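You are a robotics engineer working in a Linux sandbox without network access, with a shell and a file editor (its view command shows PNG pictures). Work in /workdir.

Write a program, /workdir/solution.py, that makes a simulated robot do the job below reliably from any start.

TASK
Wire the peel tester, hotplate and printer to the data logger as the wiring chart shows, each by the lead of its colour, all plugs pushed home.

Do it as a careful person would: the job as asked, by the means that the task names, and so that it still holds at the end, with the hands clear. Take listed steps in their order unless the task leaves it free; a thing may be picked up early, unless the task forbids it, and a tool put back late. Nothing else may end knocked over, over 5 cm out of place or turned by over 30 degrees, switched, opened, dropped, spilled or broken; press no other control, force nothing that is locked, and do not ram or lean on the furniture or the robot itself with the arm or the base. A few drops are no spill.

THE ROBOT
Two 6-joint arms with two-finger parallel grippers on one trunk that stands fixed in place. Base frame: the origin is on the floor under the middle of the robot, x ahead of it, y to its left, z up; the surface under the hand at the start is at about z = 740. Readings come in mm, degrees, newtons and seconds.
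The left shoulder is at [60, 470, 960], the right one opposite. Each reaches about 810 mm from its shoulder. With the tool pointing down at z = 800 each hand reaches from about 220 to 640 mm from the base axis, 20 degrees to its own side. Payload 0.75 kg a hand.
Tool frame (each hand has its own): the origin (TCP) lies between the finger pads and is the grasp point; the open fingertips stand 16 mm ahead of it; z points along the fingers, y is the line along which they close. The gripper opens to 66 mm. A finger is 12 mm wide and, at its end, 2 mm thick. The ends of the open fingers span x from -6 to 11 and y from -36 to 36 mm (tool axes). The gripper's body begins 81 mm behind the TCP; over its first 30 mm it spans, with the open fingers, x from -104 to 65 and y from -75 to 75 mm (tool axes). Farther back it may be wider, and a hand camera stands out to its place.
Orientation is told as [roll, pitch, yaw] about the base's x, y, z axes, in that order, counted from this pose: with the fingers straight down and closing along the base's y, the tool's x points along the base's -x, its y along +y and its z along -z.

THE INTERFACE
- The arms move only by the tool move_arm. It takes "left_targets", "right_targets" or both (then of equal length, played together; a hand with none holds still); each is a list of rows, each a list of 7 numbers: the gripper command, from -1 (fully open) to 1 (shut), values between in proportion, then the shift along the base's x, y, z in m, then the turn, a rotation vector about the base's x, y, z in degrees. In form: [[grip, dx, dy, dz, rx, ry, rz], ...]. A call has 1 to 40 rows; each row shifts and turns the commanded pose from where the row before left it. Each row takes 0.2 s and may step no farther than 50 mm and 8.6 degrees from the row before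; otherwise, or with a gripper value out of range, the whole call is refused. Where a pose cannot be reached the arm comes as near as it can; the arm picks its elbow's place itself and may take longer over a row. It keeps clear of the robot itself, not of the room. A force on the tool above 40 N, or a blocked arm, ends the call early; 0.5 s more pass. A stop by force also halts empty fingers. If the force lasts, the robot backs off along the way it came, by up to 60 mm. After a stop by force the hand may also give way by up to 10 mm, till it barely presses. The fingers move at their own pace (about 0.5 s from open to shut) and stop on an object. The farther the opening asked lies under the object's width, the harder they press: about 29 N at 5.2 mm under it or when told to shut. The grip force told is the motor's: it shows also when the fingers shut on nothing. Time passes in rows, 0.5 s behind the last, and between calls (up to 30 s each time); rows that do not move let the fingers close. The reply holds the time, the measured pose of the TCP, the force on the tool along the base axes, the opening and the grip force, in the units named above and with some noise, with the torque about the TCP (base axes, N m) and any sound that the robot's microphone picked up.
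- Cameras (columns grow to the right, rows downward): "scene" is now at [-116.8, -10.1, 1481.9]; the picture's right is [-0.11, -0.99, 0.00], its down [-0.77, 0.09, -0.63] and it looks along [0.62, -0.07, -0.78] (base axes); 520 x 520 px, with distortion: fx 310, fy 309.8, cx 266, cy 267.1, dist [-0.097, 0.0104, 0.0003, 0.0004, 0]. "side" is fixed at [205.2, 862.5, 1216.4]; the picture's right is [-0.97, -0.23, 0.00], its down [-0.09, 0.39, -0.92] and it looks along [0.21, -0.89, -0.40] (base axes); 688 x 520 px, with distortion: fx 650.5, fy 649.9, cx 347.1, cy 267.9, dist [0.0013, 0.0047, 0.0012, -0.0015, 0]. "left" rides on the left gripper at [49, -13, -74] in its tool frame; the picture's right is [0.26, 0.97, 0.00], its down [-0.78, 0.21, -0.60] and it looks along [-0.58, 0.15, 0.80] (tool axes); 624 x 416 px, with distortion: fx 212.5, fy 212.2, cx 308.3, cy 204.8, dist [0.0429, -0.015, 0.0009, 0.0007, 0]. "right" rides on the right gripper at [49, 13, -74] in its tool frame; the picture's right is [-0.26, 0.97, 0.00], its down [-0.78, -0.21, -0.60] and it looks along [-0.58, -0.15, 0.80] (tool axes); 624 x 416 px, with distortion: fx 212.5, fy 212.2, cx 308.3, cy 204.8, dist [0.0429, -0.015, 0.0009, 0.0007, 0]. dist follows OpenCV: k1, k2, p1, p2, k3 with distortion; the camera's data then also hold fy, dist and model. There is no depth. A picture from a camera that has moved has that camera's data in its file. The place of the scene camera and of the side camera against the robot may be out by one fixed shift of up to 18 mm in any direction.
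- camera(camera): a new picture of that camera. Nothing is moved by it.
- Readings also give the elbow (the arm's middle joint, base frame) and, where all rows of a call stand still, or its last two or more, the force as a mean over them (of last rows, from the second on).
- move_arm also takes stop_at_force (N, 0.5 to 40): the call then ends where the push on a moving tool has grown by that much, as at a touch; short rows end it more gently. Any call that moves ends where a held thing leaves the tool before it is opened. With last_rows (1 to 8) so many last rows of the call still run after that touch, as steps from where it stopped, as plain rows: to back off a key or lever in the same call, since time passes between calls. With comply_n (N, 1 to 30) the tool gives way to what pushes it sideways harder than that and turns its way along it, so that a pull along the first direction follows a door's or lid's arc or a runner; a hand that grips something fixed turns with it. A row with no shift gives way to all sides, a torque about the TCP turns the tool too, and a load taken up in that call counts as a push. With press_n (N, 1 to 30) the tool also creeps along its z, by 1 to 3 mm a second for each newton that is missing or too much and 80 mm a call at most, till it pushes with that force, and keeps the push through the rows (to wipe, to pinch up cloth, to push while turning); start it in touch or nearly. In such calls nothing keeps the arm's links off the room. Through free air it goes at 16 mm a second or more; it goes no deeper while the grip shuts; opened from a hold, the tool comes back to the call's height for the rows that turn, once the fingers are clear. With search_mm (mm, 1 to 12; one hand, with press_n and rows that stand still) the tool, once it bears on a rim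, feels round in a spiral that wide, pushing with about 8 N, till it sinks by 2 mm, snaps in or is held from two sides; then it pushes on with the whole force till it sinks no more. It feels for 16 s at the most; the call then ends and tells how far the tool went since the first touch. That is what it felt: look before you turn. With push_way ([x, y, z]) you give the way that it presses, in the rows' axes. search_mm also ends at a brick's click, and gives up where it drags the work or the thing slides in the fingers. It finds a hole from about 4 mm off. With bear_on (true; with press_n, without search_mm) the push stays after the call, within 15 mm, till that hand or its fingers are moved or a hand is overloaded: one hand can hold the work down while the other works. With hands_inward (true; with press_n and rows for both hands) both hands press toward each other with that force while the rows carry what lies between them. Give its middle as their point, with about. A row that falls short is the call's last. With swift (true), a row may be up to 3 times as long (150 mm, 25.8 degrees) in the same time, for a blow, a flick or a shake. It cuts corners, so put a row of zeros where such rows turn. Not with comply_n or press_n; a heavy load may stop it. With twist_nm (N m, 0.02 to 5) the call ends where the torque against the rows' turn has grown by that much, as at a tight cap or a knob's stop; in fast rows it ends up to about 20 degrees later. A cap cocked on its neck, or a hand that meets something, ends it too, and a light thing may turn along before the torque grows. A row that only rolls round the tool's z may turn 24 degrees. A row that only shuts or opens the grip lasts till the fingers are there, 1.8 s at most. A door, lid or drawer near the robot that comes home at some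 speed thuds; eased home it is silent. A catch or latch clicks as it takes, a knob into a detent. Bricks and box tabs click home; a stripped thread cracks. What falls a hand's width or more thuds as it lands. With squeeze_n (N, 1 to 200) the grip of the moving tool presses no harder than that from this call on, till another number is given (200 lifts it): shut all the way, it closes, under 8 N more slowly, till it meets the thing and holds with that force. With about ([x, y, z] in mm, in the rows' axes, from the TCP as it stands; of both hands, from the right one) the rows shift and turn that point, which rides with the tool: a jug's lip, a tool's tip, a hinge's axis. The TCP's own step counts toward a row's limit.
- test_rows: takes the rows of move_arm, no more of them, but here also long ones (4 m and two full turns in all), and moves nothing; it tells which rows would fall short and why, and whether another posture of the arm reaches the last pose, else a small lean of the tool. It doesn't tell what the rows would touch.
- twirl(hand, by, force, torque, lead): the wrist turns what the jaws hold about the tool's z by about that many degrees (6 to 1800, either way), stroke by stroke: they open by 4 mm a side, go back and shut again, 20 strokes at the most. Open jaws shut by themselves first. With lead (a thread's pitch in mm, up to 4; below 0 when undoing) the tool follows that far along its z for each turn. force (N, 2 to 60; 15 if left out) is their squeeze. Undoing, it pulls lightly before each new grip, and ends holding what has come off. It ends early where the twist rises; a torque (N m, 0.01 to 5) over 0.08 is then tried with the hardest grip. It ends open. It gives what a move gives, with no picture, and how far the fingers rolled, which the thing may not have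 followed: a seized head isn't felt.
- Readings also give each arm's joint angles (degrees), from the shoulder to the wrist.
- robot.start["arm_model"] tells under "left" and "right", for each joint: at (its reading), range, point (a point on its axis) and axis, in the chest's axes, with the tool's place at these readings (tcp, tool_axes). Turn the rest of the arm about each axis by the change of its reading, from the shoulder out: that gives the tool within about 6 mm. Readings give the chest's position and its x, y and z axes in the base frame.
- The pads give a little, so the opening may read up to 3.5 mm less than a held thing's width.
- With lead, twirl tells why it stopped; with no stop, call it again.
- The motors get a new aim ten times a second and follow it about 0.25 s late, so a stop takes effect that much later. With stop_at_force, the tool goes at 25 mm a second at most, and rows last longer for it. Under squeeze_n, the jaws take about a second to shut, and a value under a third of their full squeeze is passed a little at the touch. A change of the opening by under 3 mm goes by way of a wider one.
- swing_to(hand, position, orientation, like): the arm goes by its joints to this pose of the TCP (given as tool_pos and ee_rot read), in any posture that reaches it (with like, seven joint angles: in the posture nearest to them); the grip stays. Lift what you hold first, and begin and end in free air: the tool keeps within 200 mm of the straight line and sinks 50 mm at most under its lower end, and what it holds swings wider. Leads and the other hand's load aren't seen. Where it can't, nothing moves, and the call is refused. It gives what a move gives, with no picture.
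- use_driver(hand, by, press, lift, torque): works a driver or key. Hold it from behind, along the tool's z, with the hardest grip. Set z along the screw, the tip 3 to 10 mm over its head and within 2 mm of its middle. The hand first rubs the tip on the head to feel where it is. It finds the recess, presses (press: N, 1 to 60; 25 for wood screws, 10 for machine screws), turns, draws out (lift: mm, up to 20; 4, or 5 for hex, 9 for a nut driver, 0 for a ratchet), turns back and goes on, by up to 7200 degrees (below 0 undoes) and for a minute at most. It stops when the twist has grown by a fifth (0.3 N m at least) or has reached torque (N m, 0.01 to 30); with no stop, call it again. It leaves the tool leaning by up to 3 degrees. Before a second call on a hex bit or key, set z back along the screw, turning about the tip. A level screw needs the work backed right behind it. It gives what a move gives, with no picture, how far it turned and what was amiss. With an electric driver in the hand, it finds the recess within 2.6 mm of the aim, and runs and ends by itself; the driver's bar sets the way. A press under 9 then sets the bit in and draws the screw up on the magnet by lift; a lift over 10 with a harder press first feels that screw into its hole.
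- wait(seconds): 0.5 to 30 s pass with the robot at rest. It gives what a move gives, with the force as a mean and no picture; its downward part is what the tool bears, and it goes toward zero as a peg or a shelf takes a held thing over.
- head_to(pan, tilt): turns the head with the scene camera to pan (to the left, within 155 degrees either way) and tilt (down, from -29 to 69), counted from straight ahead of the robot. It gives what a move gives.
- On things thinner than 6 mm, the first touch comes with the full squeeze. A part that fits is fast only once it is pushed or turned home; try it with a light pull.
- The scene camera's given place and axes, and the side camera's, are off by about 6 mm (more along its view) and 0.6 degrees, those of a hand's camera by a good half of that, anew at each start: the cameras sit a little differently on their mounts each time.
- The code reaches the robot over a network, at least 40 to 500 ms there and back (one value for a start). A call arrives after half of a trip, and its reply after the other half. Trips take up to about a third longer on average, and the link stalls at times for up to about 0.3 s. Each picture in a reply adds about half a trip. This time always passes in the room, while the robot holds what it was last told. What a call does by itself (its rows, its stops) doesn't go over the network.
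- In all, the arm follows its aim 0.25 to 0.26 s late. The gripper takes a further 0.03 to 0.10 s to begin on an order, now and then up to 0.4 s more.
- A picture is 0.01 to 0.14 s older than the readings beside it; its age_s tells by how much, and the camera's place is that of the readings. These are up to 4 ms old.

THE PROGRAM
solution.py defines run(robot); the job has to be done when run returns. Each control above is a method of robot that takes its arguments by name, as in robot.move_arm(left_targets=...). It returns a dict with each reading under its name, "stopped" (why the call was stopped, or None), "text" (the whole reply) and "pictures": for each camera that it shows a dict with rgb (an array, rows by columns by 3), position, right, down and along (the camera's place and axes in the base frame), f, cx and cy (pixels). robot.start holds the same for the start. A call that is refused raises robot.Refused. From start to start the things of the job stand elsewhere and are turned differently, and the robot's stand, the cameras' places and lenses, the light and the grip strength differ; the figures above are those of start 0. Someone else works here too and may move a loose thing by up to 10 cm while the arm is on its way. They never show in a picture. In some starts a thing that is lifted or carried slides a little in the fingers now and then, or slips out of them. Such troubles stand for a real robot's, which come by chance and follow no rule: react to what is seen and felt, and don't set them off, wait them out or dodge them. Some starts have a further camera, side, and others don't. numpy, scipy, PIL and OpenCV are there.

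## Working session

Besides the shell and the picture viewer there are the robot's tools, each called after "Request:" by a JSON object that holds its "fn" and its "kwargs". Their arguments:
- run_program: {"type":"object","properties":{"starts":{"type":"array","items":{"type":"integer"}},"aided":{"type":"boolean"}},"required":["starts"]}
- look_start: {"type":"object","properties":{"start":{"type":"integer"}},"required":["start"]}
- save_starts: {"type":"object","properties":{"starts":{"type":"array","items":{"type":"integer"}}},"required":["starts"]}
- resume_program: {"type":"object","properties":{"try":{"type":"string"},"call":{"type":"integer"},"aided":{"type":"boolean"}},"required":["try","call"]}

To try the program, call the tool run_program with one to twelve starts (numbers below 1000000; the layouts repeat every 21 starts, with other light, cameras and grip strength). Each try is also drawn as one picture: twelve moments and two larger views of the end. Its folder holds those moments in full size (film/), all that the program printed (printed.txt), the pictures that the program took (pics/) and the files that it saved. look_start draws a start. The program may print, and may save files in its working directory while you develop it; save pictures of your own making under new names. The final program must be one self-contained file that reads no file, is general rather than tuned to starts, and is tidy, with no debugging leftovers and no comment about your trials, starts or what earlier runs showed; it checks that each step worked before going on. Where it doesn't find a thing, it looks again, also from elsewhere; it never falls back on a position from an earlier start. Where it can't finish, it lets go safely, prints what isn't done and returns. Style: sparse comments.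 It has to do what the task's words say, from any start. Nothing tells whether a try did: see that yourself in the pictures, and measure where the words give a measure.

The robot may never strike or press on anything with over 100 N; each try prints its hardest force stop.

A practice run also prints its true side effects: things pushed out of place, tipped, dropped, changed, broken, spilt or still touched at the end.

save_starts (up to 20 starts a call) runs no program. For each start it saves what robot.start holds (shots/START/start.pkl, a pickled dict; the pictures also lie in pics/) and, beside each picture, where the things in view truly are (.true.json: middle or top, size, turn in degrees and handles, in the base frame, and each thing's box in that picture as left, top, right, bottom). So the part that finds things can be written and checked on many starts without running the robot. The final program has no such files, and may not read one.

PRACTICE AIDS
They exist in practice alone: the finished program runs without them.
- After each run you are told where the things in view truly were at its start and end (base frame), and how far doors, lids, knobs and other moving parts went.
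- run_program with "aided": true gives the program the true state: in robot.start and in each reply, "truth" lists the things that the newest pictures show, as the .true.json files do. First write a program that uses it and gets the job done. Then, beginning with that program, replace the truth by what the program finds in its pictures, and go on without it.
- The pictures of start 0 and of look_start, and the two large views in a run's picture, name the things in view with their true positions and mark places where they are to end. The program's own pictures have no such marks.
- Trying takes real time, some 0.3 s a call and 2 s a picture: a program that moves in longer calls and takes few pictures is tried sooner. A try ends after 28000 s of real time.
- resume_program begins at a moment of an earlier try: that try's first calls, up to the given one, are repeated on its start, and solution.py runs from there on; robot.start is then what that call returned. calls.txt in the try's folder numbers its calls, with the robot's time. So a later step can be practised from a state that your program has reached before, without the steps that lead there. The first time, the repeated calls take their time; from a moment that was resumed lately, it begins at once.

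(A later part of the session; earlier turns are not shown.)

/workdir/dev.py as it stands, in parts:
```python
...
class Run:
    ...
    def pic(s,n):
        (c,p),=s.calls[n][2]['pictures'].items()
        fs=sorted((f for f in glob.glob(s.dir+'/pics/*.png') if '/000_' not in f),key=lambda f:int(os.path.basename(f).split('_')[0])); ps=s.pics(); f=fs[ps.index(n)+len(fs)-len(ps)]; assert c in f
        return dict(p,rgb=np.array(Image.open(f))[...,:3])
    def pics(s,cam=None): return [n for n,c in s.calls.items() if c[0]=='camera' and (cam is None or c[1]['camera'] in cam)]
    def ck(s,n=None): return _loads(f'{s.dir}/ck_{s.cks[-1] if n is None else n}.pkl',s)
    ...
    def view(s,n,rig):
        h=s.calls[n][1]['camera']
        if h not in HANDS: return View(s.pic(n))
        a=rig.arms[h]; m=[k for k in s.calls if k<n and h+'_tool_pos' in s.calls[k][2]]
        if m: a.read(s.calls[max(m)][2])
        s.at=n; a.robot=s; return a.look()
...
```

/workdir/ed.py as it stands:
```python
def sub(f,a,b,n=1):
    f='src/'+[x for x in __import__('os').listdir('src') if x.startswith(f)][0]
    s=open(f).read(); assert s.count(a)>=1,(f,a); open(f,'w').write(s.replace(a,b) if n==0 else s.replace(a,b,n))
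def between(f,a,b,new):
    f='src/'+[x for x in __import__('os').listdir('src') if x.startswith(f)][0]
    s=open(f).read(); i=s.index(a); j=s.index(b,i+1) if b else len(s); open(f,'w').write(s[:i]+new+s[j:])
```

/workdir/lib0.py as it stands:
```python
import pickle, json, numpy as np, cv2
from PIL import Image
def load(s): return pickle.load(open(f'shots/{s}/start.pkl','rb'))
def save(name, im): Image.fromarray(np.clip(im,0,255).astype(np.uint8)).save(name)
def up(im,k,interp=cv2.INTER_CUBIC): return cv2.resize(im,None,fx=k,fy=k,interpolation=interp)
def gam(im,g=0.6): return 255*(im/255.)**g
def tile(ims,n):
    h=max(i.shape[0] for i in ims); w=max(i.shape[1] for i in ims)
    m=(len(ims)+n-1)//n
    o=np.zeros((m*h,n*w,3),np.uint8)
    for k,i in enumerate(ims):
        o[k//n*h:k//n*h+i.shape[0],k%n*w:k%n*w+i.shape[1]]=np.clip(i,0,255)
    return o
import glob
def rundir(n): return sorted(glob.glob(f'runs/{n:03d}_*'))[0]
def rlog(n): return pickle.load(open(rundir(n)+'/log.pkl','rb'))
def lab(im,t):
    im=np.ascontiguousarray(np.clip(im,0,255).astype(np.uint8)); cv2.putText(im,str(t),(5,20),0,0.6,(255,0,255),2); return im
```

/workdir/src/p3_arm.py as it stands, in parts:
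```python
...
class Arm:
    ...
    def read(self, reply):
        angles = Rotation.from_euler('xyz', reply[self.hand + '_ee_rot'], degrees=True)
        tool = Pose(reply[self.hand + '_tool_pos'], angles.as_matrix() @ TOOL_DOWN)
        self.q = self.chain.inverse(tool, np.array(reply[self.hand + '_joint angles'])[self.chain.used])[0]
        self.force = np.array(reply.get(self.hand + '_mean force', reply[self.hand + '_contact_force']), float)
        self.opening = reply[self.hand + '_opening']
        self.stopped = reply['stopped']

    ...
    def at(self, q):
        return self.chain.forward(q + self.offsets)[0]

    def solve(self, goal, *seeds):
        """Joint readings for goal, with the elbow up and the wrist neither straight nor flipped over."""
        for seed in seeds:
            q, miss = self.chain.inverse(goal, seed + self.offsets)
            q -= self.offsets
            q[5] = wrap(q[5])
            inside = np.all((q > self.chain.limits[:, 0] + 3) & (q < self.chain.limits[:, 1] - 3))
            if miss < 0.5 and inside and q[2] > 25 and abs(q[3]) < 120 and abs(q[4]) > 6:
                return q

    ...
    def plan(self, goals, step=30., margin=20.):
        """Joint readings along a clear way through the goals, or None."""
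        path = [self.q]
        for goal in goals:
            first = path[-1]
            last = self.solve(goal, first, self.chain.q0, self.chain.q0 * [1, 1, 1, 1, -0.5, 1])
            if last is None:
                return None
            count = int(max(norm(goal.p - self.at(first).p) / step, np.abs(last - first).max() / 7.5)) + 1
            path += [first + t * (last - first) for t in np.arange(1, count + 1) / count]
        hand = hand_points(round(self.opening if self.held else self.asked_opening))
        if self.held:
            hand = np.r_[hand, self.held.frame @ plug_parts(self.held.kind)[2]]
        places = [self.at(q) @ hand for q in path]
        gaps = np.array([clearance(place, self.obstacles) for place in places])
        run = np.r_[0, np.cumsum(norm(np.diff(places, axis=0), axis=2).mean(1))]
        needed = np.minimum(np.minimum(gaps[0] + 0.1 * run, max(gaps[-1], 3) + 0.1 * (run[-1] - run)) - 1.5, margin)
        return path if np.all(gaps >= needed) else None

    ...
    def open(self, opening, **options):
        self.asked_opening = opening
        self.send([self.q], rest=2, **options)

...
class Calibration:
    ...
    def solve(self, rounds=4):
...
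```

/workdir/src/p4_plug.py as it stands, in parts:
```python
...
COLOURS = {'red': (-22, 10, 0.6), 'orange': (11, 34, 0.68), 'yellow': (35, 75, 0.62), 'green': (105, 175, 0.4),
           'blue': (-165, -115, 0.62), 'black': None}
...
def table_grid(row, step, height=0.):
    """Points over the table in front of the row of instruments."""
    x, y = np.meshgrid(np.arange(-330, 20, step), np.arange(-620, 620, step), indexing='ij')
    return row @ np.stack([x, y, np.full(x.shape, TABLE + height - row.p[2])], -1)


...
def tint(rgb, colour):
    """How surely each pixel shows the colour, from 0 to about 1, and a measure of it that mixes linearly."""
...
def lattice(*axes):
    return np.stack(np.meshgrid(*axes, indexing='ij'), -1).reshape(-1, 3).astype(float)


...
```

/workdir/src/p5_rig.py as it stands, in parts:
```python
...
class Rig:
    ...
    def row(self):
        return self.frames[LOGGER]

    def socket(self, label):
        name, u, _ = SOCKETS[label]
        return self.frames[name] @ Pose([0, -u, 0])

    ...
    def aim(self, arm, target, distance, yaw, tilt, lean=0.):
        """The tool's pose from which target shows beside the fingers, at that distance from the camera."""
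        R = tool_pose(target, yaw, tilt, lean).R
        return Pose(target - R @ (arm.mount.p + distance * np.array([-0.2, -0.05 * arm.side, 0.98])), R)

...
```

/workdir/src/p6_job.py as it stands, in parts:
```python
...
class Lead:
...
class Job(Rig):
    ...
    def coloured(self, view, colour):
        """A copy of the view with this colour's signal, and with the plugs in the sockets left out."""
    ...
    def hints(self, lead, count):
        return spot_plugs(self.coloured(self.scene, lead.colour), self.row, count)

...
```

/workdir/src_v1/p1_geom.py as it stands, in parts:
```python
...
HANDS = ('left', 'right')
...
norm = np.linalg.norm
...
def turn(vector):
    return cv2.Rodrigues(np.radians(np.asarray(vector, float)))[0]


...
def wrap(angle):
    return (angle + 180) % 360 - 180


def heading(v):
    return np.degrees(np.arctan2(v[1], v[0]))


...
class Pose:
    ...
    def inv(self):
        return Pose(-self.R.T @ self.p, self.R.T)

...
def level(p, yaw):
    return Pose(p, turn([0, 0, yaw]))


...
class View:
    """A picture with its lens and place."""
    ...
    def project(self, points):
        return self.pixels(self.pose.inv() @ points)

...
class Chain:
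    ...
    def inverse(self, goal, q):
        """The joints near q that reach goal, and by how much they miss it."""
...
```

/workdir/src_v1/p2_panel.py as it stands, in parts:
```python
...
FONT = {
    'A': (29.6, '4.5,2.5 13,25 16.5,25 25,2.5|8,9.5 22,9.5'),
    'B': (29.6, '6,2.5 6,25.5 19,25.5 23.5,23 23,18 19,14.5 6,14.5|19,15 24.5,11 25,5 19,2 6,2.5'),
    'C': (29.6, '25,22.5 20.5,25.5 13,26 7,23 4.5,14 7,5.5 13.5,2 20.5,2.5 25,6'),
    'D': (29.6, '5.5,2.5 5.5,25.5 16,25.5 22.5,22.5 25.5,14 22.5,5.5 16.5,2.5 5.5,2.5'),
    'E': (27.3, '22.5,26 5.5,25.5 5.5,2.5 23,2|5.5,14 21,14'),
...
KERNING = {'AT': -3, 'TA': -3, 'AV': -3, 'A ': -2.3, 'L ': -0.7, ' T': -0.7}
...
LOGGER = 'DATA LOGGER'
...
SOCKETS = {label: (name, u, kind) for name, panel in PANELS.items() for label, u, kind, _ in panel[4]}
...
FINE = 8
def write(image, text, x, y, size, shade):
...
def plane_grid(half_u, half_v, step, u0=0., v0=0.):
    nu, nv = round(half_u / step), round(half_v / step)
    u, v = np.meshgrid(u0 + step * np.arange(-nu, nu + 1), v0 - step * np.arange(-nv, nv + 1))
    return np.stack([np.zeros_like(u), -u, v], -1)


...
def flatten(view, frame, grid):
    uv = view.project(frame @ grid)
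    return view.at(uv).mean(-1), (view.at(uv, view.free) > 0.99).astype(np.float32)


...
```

```bash
cd /workdir; cat > edit2.py <<'E'
from ed import *
sub('p3', "abs(q[3]) < 120 and abs(q[4]) > 6:", "abs(q[3]) < 125 and q[4] > 10:")
sub('p3', '''"""Joint readings for goal, with the elbow up and the wrist neither straight nor flipped over."""
        for seed in seeds:
            q, miss = self.chain.inverse(goal, seed + self.offsets)
            q -= self.offsets
            q[5] = wrap(q[5])''', '''"""Joint readings for goal, with the elbow up and the wrist neither straight nor flipped over."""
        for seed in seeds:
            q, miss = self.chain.inverse(goal, seed + self.offsets)
            if q[4] < 0:
                q[3:] = q[3] + 180, -q[4], q[5] + 180
                q, miss = self.chain.inverse(goal, q)
            q = wrap(q - self.offsets)''')
sub('p3', "last = self.solve(goal, first, self.chain.q0, self.chain.q0 * [1, 1, 1, 1, -0.5, 1])", "last = self.solve(goal, first, self.chain.q0)")
E
python3 edit2.py; cat > db1.py <<'E'
exec(open('dev.py').read())
for run in ('016_start3','016_start4','016_start6','013_start1','013_start2'):
    r=Run(run); job=r.ck(r.cks[0]); print({n[:4]:(job.row.inv()@f.p)[:2].round().tolist() for n,f in job.frames.items()}, job.row.p.round(), round(heading(job.row.R[:,0]),1))
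r=Run('016_start3'); job=r.ck(r.cks[0]); arm=job.arms['left']
for along in (20,190,290,380):
  for tilt in (58,45,32):
    s=''
    for yaw in (-40,-25,-10,10,25,40):
        qs=[]
        for x,y in ((487,-55),(487,55),(540,-55),(540,55)):
            pose=job.aim(arm,np.array([x,y+along,775.]),180,yaw,tilt); qs.append(arm.solve(pose,arm.chain.q0))
        ok=[q for q in qs if q is not None]
        s+=' | %d: %d'%(yaw,len(ok))+(' q3<%3d q4>%2d'%(max(abs(q[3]) for q in ok),min(q[4] for q in ok)) if ok else ' '*13)
    print(along,tilt,s)
E
python3 db1.py
```

```text
{'DATA': [0.0, 0.0], 'PEEL': [0.0, 290.0], 'HOTP': [1.0, -230.0], 'PRIN': [1.0, -375.0]} [542.   3. 775.] -0.0
{'DATA': [0.0, 0.0], 'PEEL': [-0.0, 290.0], 'HOTP': [0.0, -231.0], 'PRIN': [-0.0, -376.0]} [532.  47. 775.] -0.3
{'DATA': [0.0, 0.0], 'PEEL': [-1.0, 290.0], 'HOTP': [-1.0, -230.0], 'PRIN': [-1.0, -375.0]} [539.   1. 775.] -0.0
{'DATA': [0.0, 0.0], 'PEEL': [-0.0, 290.0], 'HOTP': [0.0, -231.0], 'PRIN': [-0.0, -375.0]} [537.  -4. 775.] -0.5
{'DATA': [0.0, 0.0], 'PEEL': [-1.0, 291.0], 'HOTP': [-0.0, -230.0], 'PRIN': [-1.0, -375.0]} [532. -48. 775.] 0.3
20 58  | -40: 0              | -25: 2 q3<102 q4>28 | -10: 4 q3< 99 q4>40 | 10: 4 q3< 70 q4>59 | 25: 2 q3< 58 q4>76 | 40: 1 q3< 50 q4>97
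20 45  | -40: 2 q3< 38 q4>14 | -25: 4 q3< 81 q4>16 | -10: 4 q3< 66 q4>32 | 10: 4 q3< 52 q4>54 | 25: 2 q3< 44 q4>72 | 40: 2 q3< 40 q4>90
20 32  | -40: 4 q3<  8 q4>26 | -25: 4 q3< 19 q4>30 | -10: 4 q3< 30 q4>40 | 10: 3 q3< 32 q4>56 | 25: 2 q3< 30 q4>70 | 40: 2 q3< 27 q4>85
190 58  | -40: 0              | -25: 0              | -10: 2 q3<113 q4>39 | 10: 4 q3< 96 q4>49 | 25: 4 q3< 74 q4>60 | 40: 4 q3< 59 q4>73
190 45  | -40: 3 q3<113 q4>11 | -25: 2 q3<105 q4>11 | -10: 4 q3<108 q4>17 | 10: 4 q3< 73 q4>37 | 25: 4 q3< 58 q4>51 | 40: 4 q3< 48 q4>66
190 32  | -40: 4 q3< 37 q4>23 | -25: 4 q3< 16 q4>17 | -10: 4 q3< 32 q4>22 | 10: 4 q3< 40 q4>37 | 25: 4 q3< 38 q4>49 | 40: 4 q3< 34 q4>61
290 58  | -40: 2 q3<117 q4>46 | -25: 0              | -10: 0              | 10: 4 q3<119 q4>46 | 25: 4 q3< 90 q4>53 | 40: 4 q3< 69 q4>64
290 45  | -40: 4 q3<115 q4>20 | -25: 1 q3<116 q4>19 | -10: 2 q3<104 q4>18 | 10: 4 q3< 93 q4>27 | 25: 4 q3< 71 q4>41 | 40: 4 q3< 56 q4>55
290 32  | -40: 4 q3< 49 q4>23 | -25: 4 q3< 38 q4>17 | -10: 4 q3< 31 q4>15 | 10: 4 q3< 42 q4>27 | 25: 4 q3< 43 q4>39 | 40: 4 q3< 39 q4>51
380 58  | -40: 4 q3<123 q4>45 | -25: 2 q3<124 q4>46 | -10: 0              | 10: 2 q3<114 q4>46 | 25: 4 q3<110 q4>49 | 40: 4 q3< 83 q4>57
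380 45  | -40: 4 q3< 98 q4>30 | -25: 3 q3<121 q4>17 | -10: 0              | 10: 3 q3<119 q4>19 | 25: 4 q3< 88 q4>32 | 40: 4 q3< 68 q4>46
380 32  | -40: 4 q3< 50 q4>28 | -25: 4 q3< 50 q4>18 | -10: 4 q3< 34 q4>16 | 10: 4 q3< 42 q4>18 | 25: 4 q3< 45 q4>29 | 40: 4 q3< 43 q4>41
```

```bash
cd /workdir; cat > db2.py <<'E'
exec(open('dev.py').read())
import json
t=json.load(open('shots/3/pics/000_scene.true.json'))
for x in t['things']:
    if 'lead' not in x['name'] and 'plug' not in x['name']: print(str(x)[:330])
r=Run('016_start3'); job=r.ck(r.cks[0]); ns=r.pics(HANDS)[:2]
ims=[cv2.resize(r.pic(n)['rgb'][::-1,::-1].copy(),(780,520)) for n in ns]
sc=r.pic(r.pics(['scene'])[0])['rgb']; ims.append(cv2.resize(sc[130:290,150:390].copy(),(780,520),interpolation=cv2.INTER_CUBIC)); ims.append(cv2.resize(np.array(Image.open('shots/3/pics/000_side.png'))[...,:3],(780,520)))
save('v/a.png',tile(ims,2))
E
python3 db2.py
```

```text
(no output)
```

View /workdir/v/a.png

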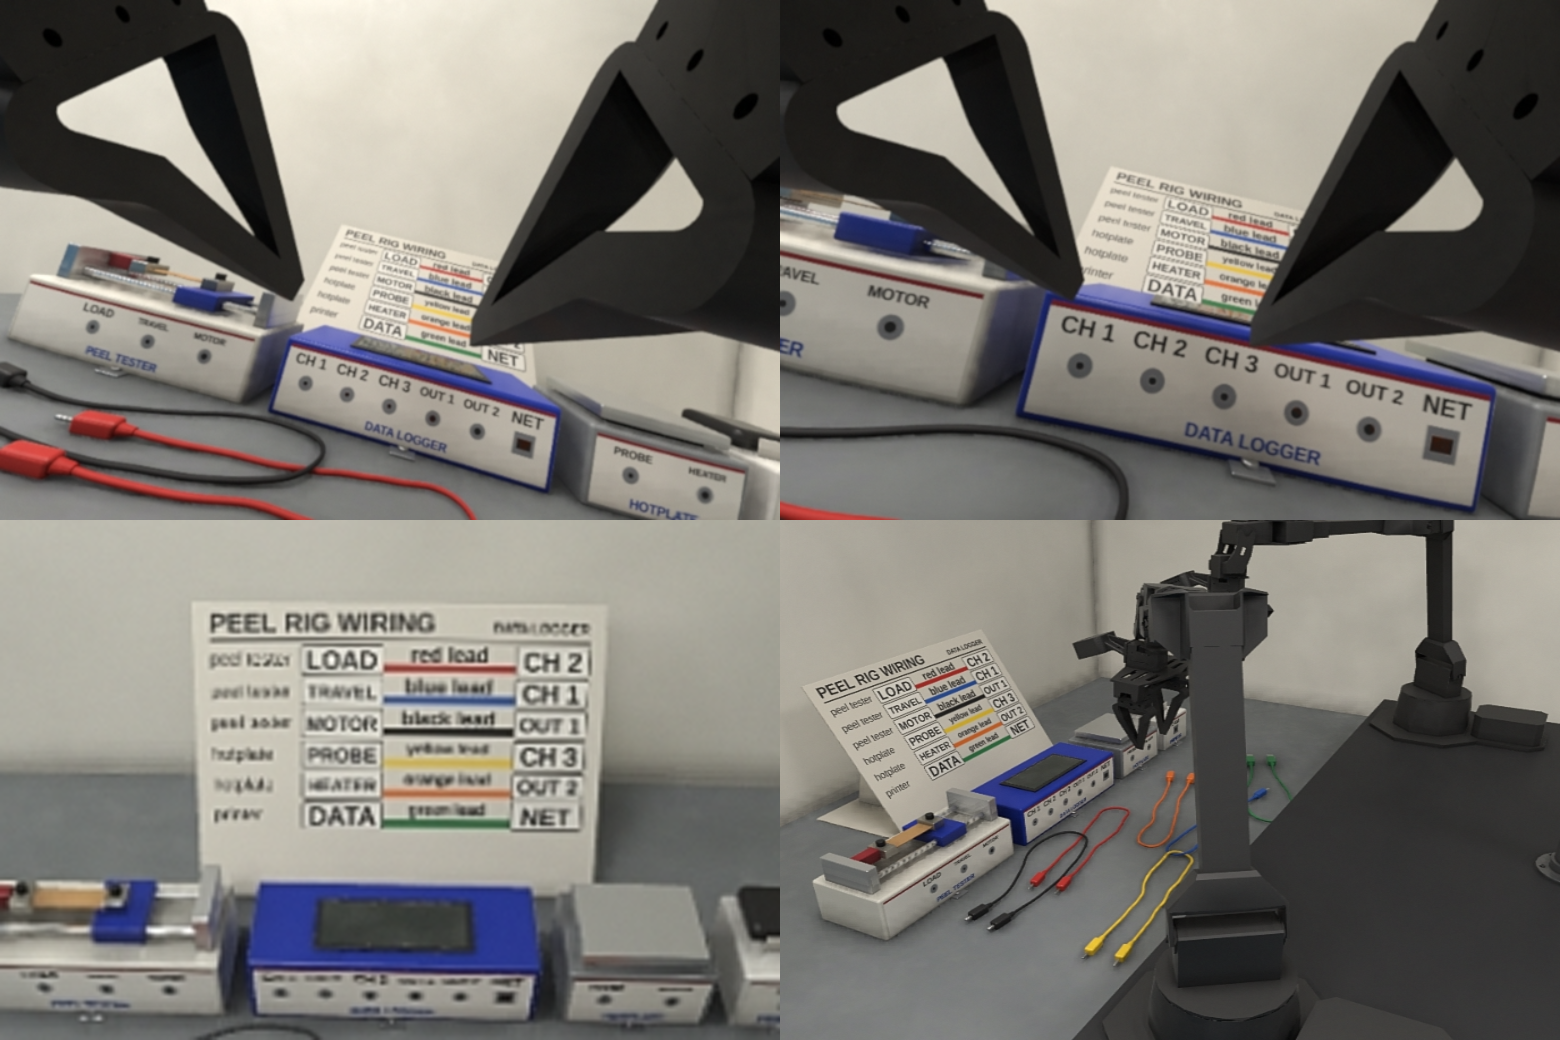

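```bash
cd /workdir; cat > ch1.py <<'E'
exec(open('dev.py').read())
from scipy.optimize import minimize
for run in ('016_start3','016_start4','013_start2','006_start17'):
  try:
    r=Run(run); job=r.ck(r.cks[0]); vs=[r.view(n,job) for n in r.pics(HANDS) if n<r.cks[0]]
  except Exception as e: print(run,e); continue
  def fr(x): return job.row@Pose([x[0],0,130],turn([0,x[1],x[2]]))
  grid=plane_grid(150,90,1.5)
  def cost(x):
    ims=[flatten(v,fr(x),grid) for v in vs]; tot=0;n=0
    ims=[((i-cv2.GaussianBlur(i*f,(0,0),6)/(cv2.GaussianBlur(f,(0,0),6)+1e-3))*f,f) for i,f in ims if f.mean()>0.3]
    ims=[(cv2.GaussianBlur(i,(0,0),1.5),f) for i,f in ims]
    for (a,f),(b,g) in itertools.combinations(ims,2):
        m=f*g>0
        if m.mean()>0.2: tot+=np.corrcoef(a[m],b[m])[0,1]; n+=1
    return -tot/max(n,1)
  best=min(([d,l,0] for d in range(190,290,8) for l in (25,30,35,40)),key=cost)
  x=minimize(cost,best,method='Nelder-Mead',options=dict(initial_simplex=np.array(best)+np.r_[np.zeros((1,3)),np.diag([4,2,1])],xatol=0.1,fatol=1e-4)).x; print(run,x,cost(x))
  if run=='016_start3':
    grid2=plane_grid(200,150,0.5); out=[]
    sc=View(r.pic(r.pics(['scene'])[0]))
    for v in sorted(vs,key=lambda v:-flatten(v,fr(x),grid)[1].mean())[:3]+[sc]: out.append(v.at(v.project(fr(x)@grid2)).astype(np.uint8))
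    save('v/a.png',tile(out,2))
E
python3 ch1.py
```

```text
016_start3 [264.88  29.35   1.27] -0.8985248924465251
016_start4 [270.32  29.67  -0.11] -0.8966650405995026
013_start2 [238.09  29.66   2.87] -0.9545435445951411
006_start17 [252.91  29.45   3.54] -0.9241234673598178
```

View /workdir/v/a.png

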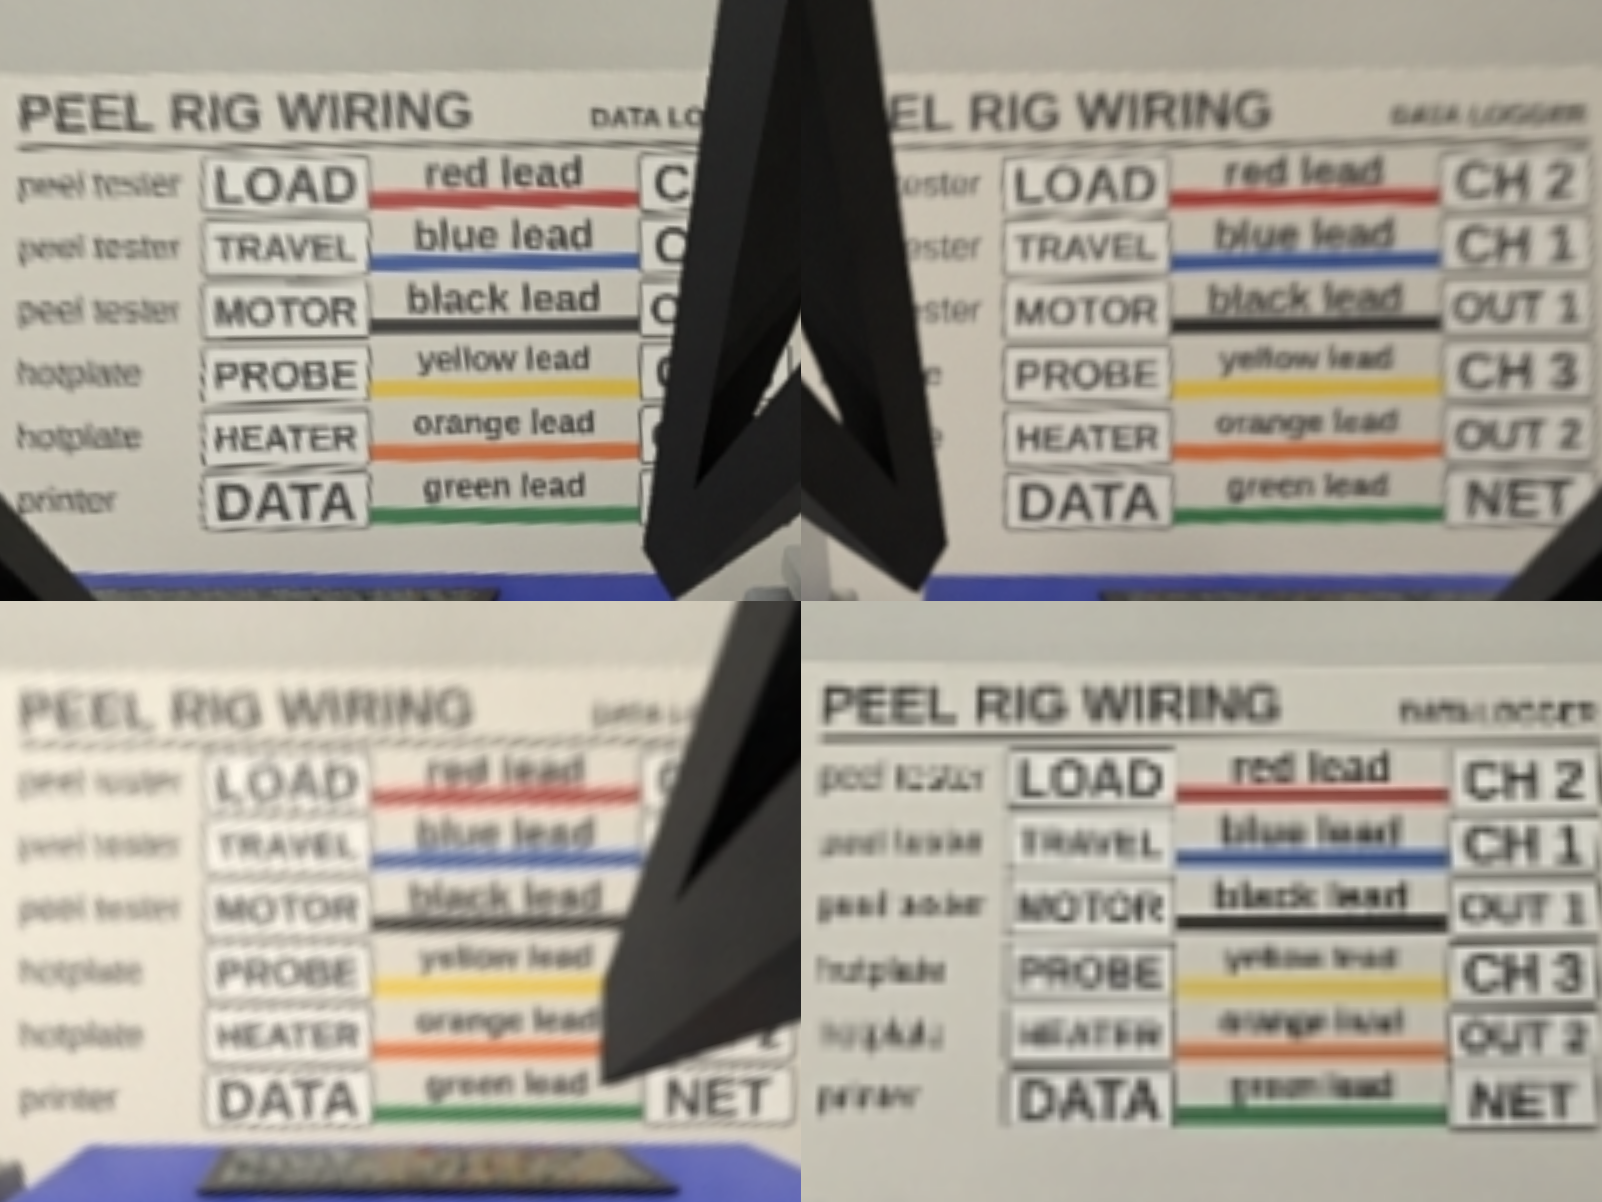

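```bash
cd /workdir; cat > src/p4b_chart.py <<'E'

# ---------------------------------------------------------------- the wiring chart

# A row of the chart holds a device's socket, a bar in the lead's colour and, this far right, the logger's socket.
CHART_SPAN = 215.
CHART_STEP = 1.5
LOGGER_SOCKETS = [label for label in SOCKETS if SOCKETS[label][0] == LOGGER]
DEVICE_SOCKETS = [label for label in SOCKETS if label not in LOGGER_SOCKETS]


@functools.lru_cache
def chart_word(label, blur):
    advance = sum(FONT[c][0] + KERNING.get(label[i:i + 2], 0) for i, c in enumerate(label))
    size = min(18.5, 28 * (64 if label in LOGGER_SOCKETS else 74) / advance)
    image = np.full((17 * FINE, 49 * FINE), 250, np.uint8)
    write(image, label, 24.5 * FINE, 8.5 * FINE, FINE * size / CHART_STEP, 60)
    return cv2.resize(cv2.GaussianBlur(image.astype(np.float32), (0, 0), blur * FINE), (49, 17), interpolation=cv2.INTER_AREA)


def read_chart(view, guess):
    """For each device socket, how well its row shows each logger socket and each colour. Zero where it is hidden."""
    grid, span = plane_grid(330, 165, CHART_STEP), round(CHART_SPAN / CHART_STEP)
    blur = round(0.4 * norm(guess.p - view.pose.p) / view.f[0] / CHART_STEP, 1)
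    best = (-np.inf,)
    for depth, yaw in itertools.product(range(-60, 61, 15), (-5, 0, 5)):
        frame = level([depth, 0, 0], yaw)
        frame = Pose(guess.p + frame.p, frame.R @ guess.R)
        image, free = flatten(view, frame, grid)
        clear = cv2.erode(free, np.ones((17, 49), np.uint8))[8:-8, 24:-24]
        left, right = (np.array([cv2.matchTemplate(image, chart_word(label, blur), cv2.TM_CCOEFF_NORMED) * clear
                                 for label in labels]) for labels in (DEVICE_SOCKETS, LOGGER_SOCKETS))
        columns = [cv2.dilate(words.max(1), np.ones((1, 3), np.uint8)).sum(0) for words in (left, right)]
        score = columns[0][:-span] + columns[1][span:]
        if score.max() > best[0]:
            best = (score.max(), score.argmax(), frame, left, right)
    _, x, frame, left, right = best
    sockets, colours = np.zeros((2, len(DEVICE_SOCKETS), len(COLOURS)))
    for i, word in enumerate(left[:, :, max(x - 2, 0):x + 3].max(2)):
        y = word.argmax()
        if word[y] < 0.5:
            continue
        sockets[i] = right[:, max(y - 3, 0):y + 4, x + span - 4:x + span + 5].max((1, 2))
        bar = view.project(frame @ (grid[y + 8, x + 24] + lattice([0], range(-160, -50, 5), [-7.5])))
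        paper = view.project(frame @ (grid[y + 8, x + 24] + lattice([0], range(-170, -44, 5), [2, 8, 13])))
        white = np.percentile(view.at(paper), 85, axis=0)
        colours[i] = [np.median(tint(1.7 * view.at(bar) / white, c)[0] * view.at(bar, view.free)) for c in COLOURS]
    note('chart', best[0], frame.p, grid[y + 8, x + 24], left[:, :, x - 2:x + 3].max((1, 2)))  #dbg
    return np.array([sockets * (sockets.max(1, keepdims=True) > 0.5), colours])


def best_match(scores):
    """The column that suits each row, and the least that a swap of two would lose."""
    order = linear_sum_assignment(-scores)[1]
    loss = np.diag(scores[:, order])[:, None] - scores[:, order]
    return order, np.min(loss + loss.T + 9 * np.eye(len(order)))
E
mv src/p4b_chart.py src/p4z_chart.py; ls src; cat > ch2.py <<'E'
exec(open('dev.py').read())
import time
note=lambda *a:None
kinds=np.array([[SOCKETS[a][2]==SOCKETS[b][2] for b in LOGGER_SOCKETS] for a in DEVICE_SOCKETS])
def rep(tag,v,row):
    t=time.time(); s,c=read_chart(v,row@Pose([255,0,130],turn([0,30,0])))
    o,m=best_match(s+kinds); p,k=best_match(c)
    print(tag,o.tolist()==[1,0,3,2,4,5],'%.2f'%m,p.tolist()==[0,4,5,2,1,3],'%.2f'%k,np.diag(s[:,o]),np.diag(c[:,p]).min().round(2),'%.1fs'%(time.time()-t))
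for n in range(0,26,2):
    s=pickle.load(open(f'shots/{n}/start.pkl','rb')); rep(n,View(s['pictures']['scene']),level([520,0,775],0))
for run in ('016_start3','016_start4','016_start6','013_start2'):
    r=Run(run); job=r.ck(r.cks[0])
    rep(run,View(r.pic(r.pics(['scene'])[0])),job.row)
    for n in r.pics(HANDS)[:2]: rep(n,r.view(n,job),job.row)
E
python3 ch2.py
```

```text
dev_rec.py
p1_geom.py
p2_panel.py
p3_arm.py
p4_plug.py
p4z_chart.py
p5_rig.py
p6_job.py
0 True 0.08 True 1.42 [0.92 0.87 0.88 0.87 0.85 0.85] 0.7 2.5s
2 True 0.04 True 0.61 [0.85 0.89 0.84 0.87 0.85 0.  ] 0.0 2.5s
4 False 0.01 True 0.00 [0.89 0.92 0.81 0.89 0.43 0.  ] 0.0 2.4s
6 True 0.01 True 1.44 [0.92 0.93 0.89 0.9  0.   0.  ] 0.71 2.8s
8 True 0.00 False 0.00 [0.88 0.88 0.82 0.85 0.81 0.  ] 0.0 2.7s
10 True 0.00 True 0.00 [0.87 0.9  0.83 0.88 0.79 0.  ] 0.0 2.9s
12 True 0.00 True 1.25 [ 0.89  0.51  0.    0.   -0.    0.  ] 0.63 2.5s
14 False 0.00 False 0.00 [0. 0. 0. 0. 0. 0.] 0.0 3.6s
16 True 0.05 True 0.23 [0.89 0.88 0.85 0.89 0.8  0.  ] 0.0 2.8s
18 True 0.02 True 1.05 [0.87 0.86 0.85 0.65 0.   0.  ] 0.49 2.8s
20 True 0.00 True 0.00 [0.89 0.91 0.   0.   0.   0.  ] 0.0 2.5s
22 False 0.00 False 0.00 [0. 0. 0. 0. 0. 0.] 0.0 2.6s
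24 True 0.00 False 0.00 [0.84 0.   0.   0.   0.   0.  ] 0.0 2.8s
016_start3 True 0.05 True 1.28 [0.9  0.9  0.85 0.9  0.81 0.86] 0.6 2.2s
4 False 0.00 True 0.97 [ 0.  0. -0. -0.  0.  0.] 0.39 2.1s
6 False 0.00 True 0.97 [ 0.  0.  0. -0. -0.  0.] 0.42 2.6s
016_start4 True 0.05 True 1.60 [0.91 0.89 0.86 0.87 0.84 0.88] 0.79 2.2s
4 False 0.00 True 1.25 [ 0.   -0.   -0.    0.   -0.    0.93] 0.54 2.4s
6 False 0.00 True 1.54 [-0.  0.  0. -0. -0.  0.] 0.74 2.0s
016_start6 True 0.05 True 1.53 [0.91 0.88 0.88 0.91 0.84 0.91] 0.75 2.2s
4 False 0.00 False 0.00 [-0.   -0.    0.    0.   -0.    0.91] 0.0 2.7s
6 False 0.00 True 0.44 [ 0.  0.  0. -0. -0.  0.] 0.05 2.1s
013_start2 True 0.04 True 1.07 [0.84 0.87 0.84 0.87 0.85 0.85] 0.52 2.5s
4 False 0.00 False 0.00 [0. 0. 0. 0. 0. 0.] 0.0 2.3s
6 False 0.00 True 0.20 [ 0.  0.  0. -0. -0.  0.] 0.0 2.2s
```

```bash
cd /workdir; ./lg 016_start6 | grep -a "order" | cut -c1-230;  grep -a "order" runs/016_start6/log.txt | sed 's/array(//g; s/  */ /g' | grep -o "('black.*" | cut -c1-200; cat > db2.py <<'E'
exec(open('dev.py').read())
ims=[]
for run in ('016_start6','016_start3'):
    r=Run(run); job=r.ck(r.cks[0]); v=View(r.pic(r.pics(['scene'])[0]),np.inf); job.scene=v
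    c=job.coloured(v,'black'); grid=table_grid(job.row,2,7)[::-1,::-1].copy(); uv=v.project(grid)
    a=v.at(uv).astype(np.uint8); b=np.dstack([np.clip(v.at(uv,c.signal)*200,0,255).astype(np.uint8)]*3)
    for s,f in job.hints(Lead('black','OUT 1','MOTOR'),5):
        p=job.row.inv()@f.p; q=(int(619-(p[1]+620)/2),int(174-(p[0]+330)/2)); cv2.circle(b,q,9,(255,0,0),1); cv2.putText(b,'%.2f'%s,(q[0]+8,q[1]-5),0,0.35,(0,255,0))
    ims+=[cv2.resize(x,None,fx=2,fy=2) for x in (a,b)]
save('v/a.png',tile(ims,1))
E
python3 db2.py
```

```text
[41] order [('orange', [(0.98, [ 415., -207.]), (0.95, [ 453., -215.]), (0.57, [439., 43.])], ('green', [(1.06, [ 381., -275.]), (1.03, [ 343., -277.]), (0.61, [ 393., -283.])], ('yellow', [(1.12, [296., 309.]), (1.06, [328., 337.
('black', [(1.18, [209., -45.])), (1.17, [209., -3.])), (1.02, [ 209., -199.]))])]
```

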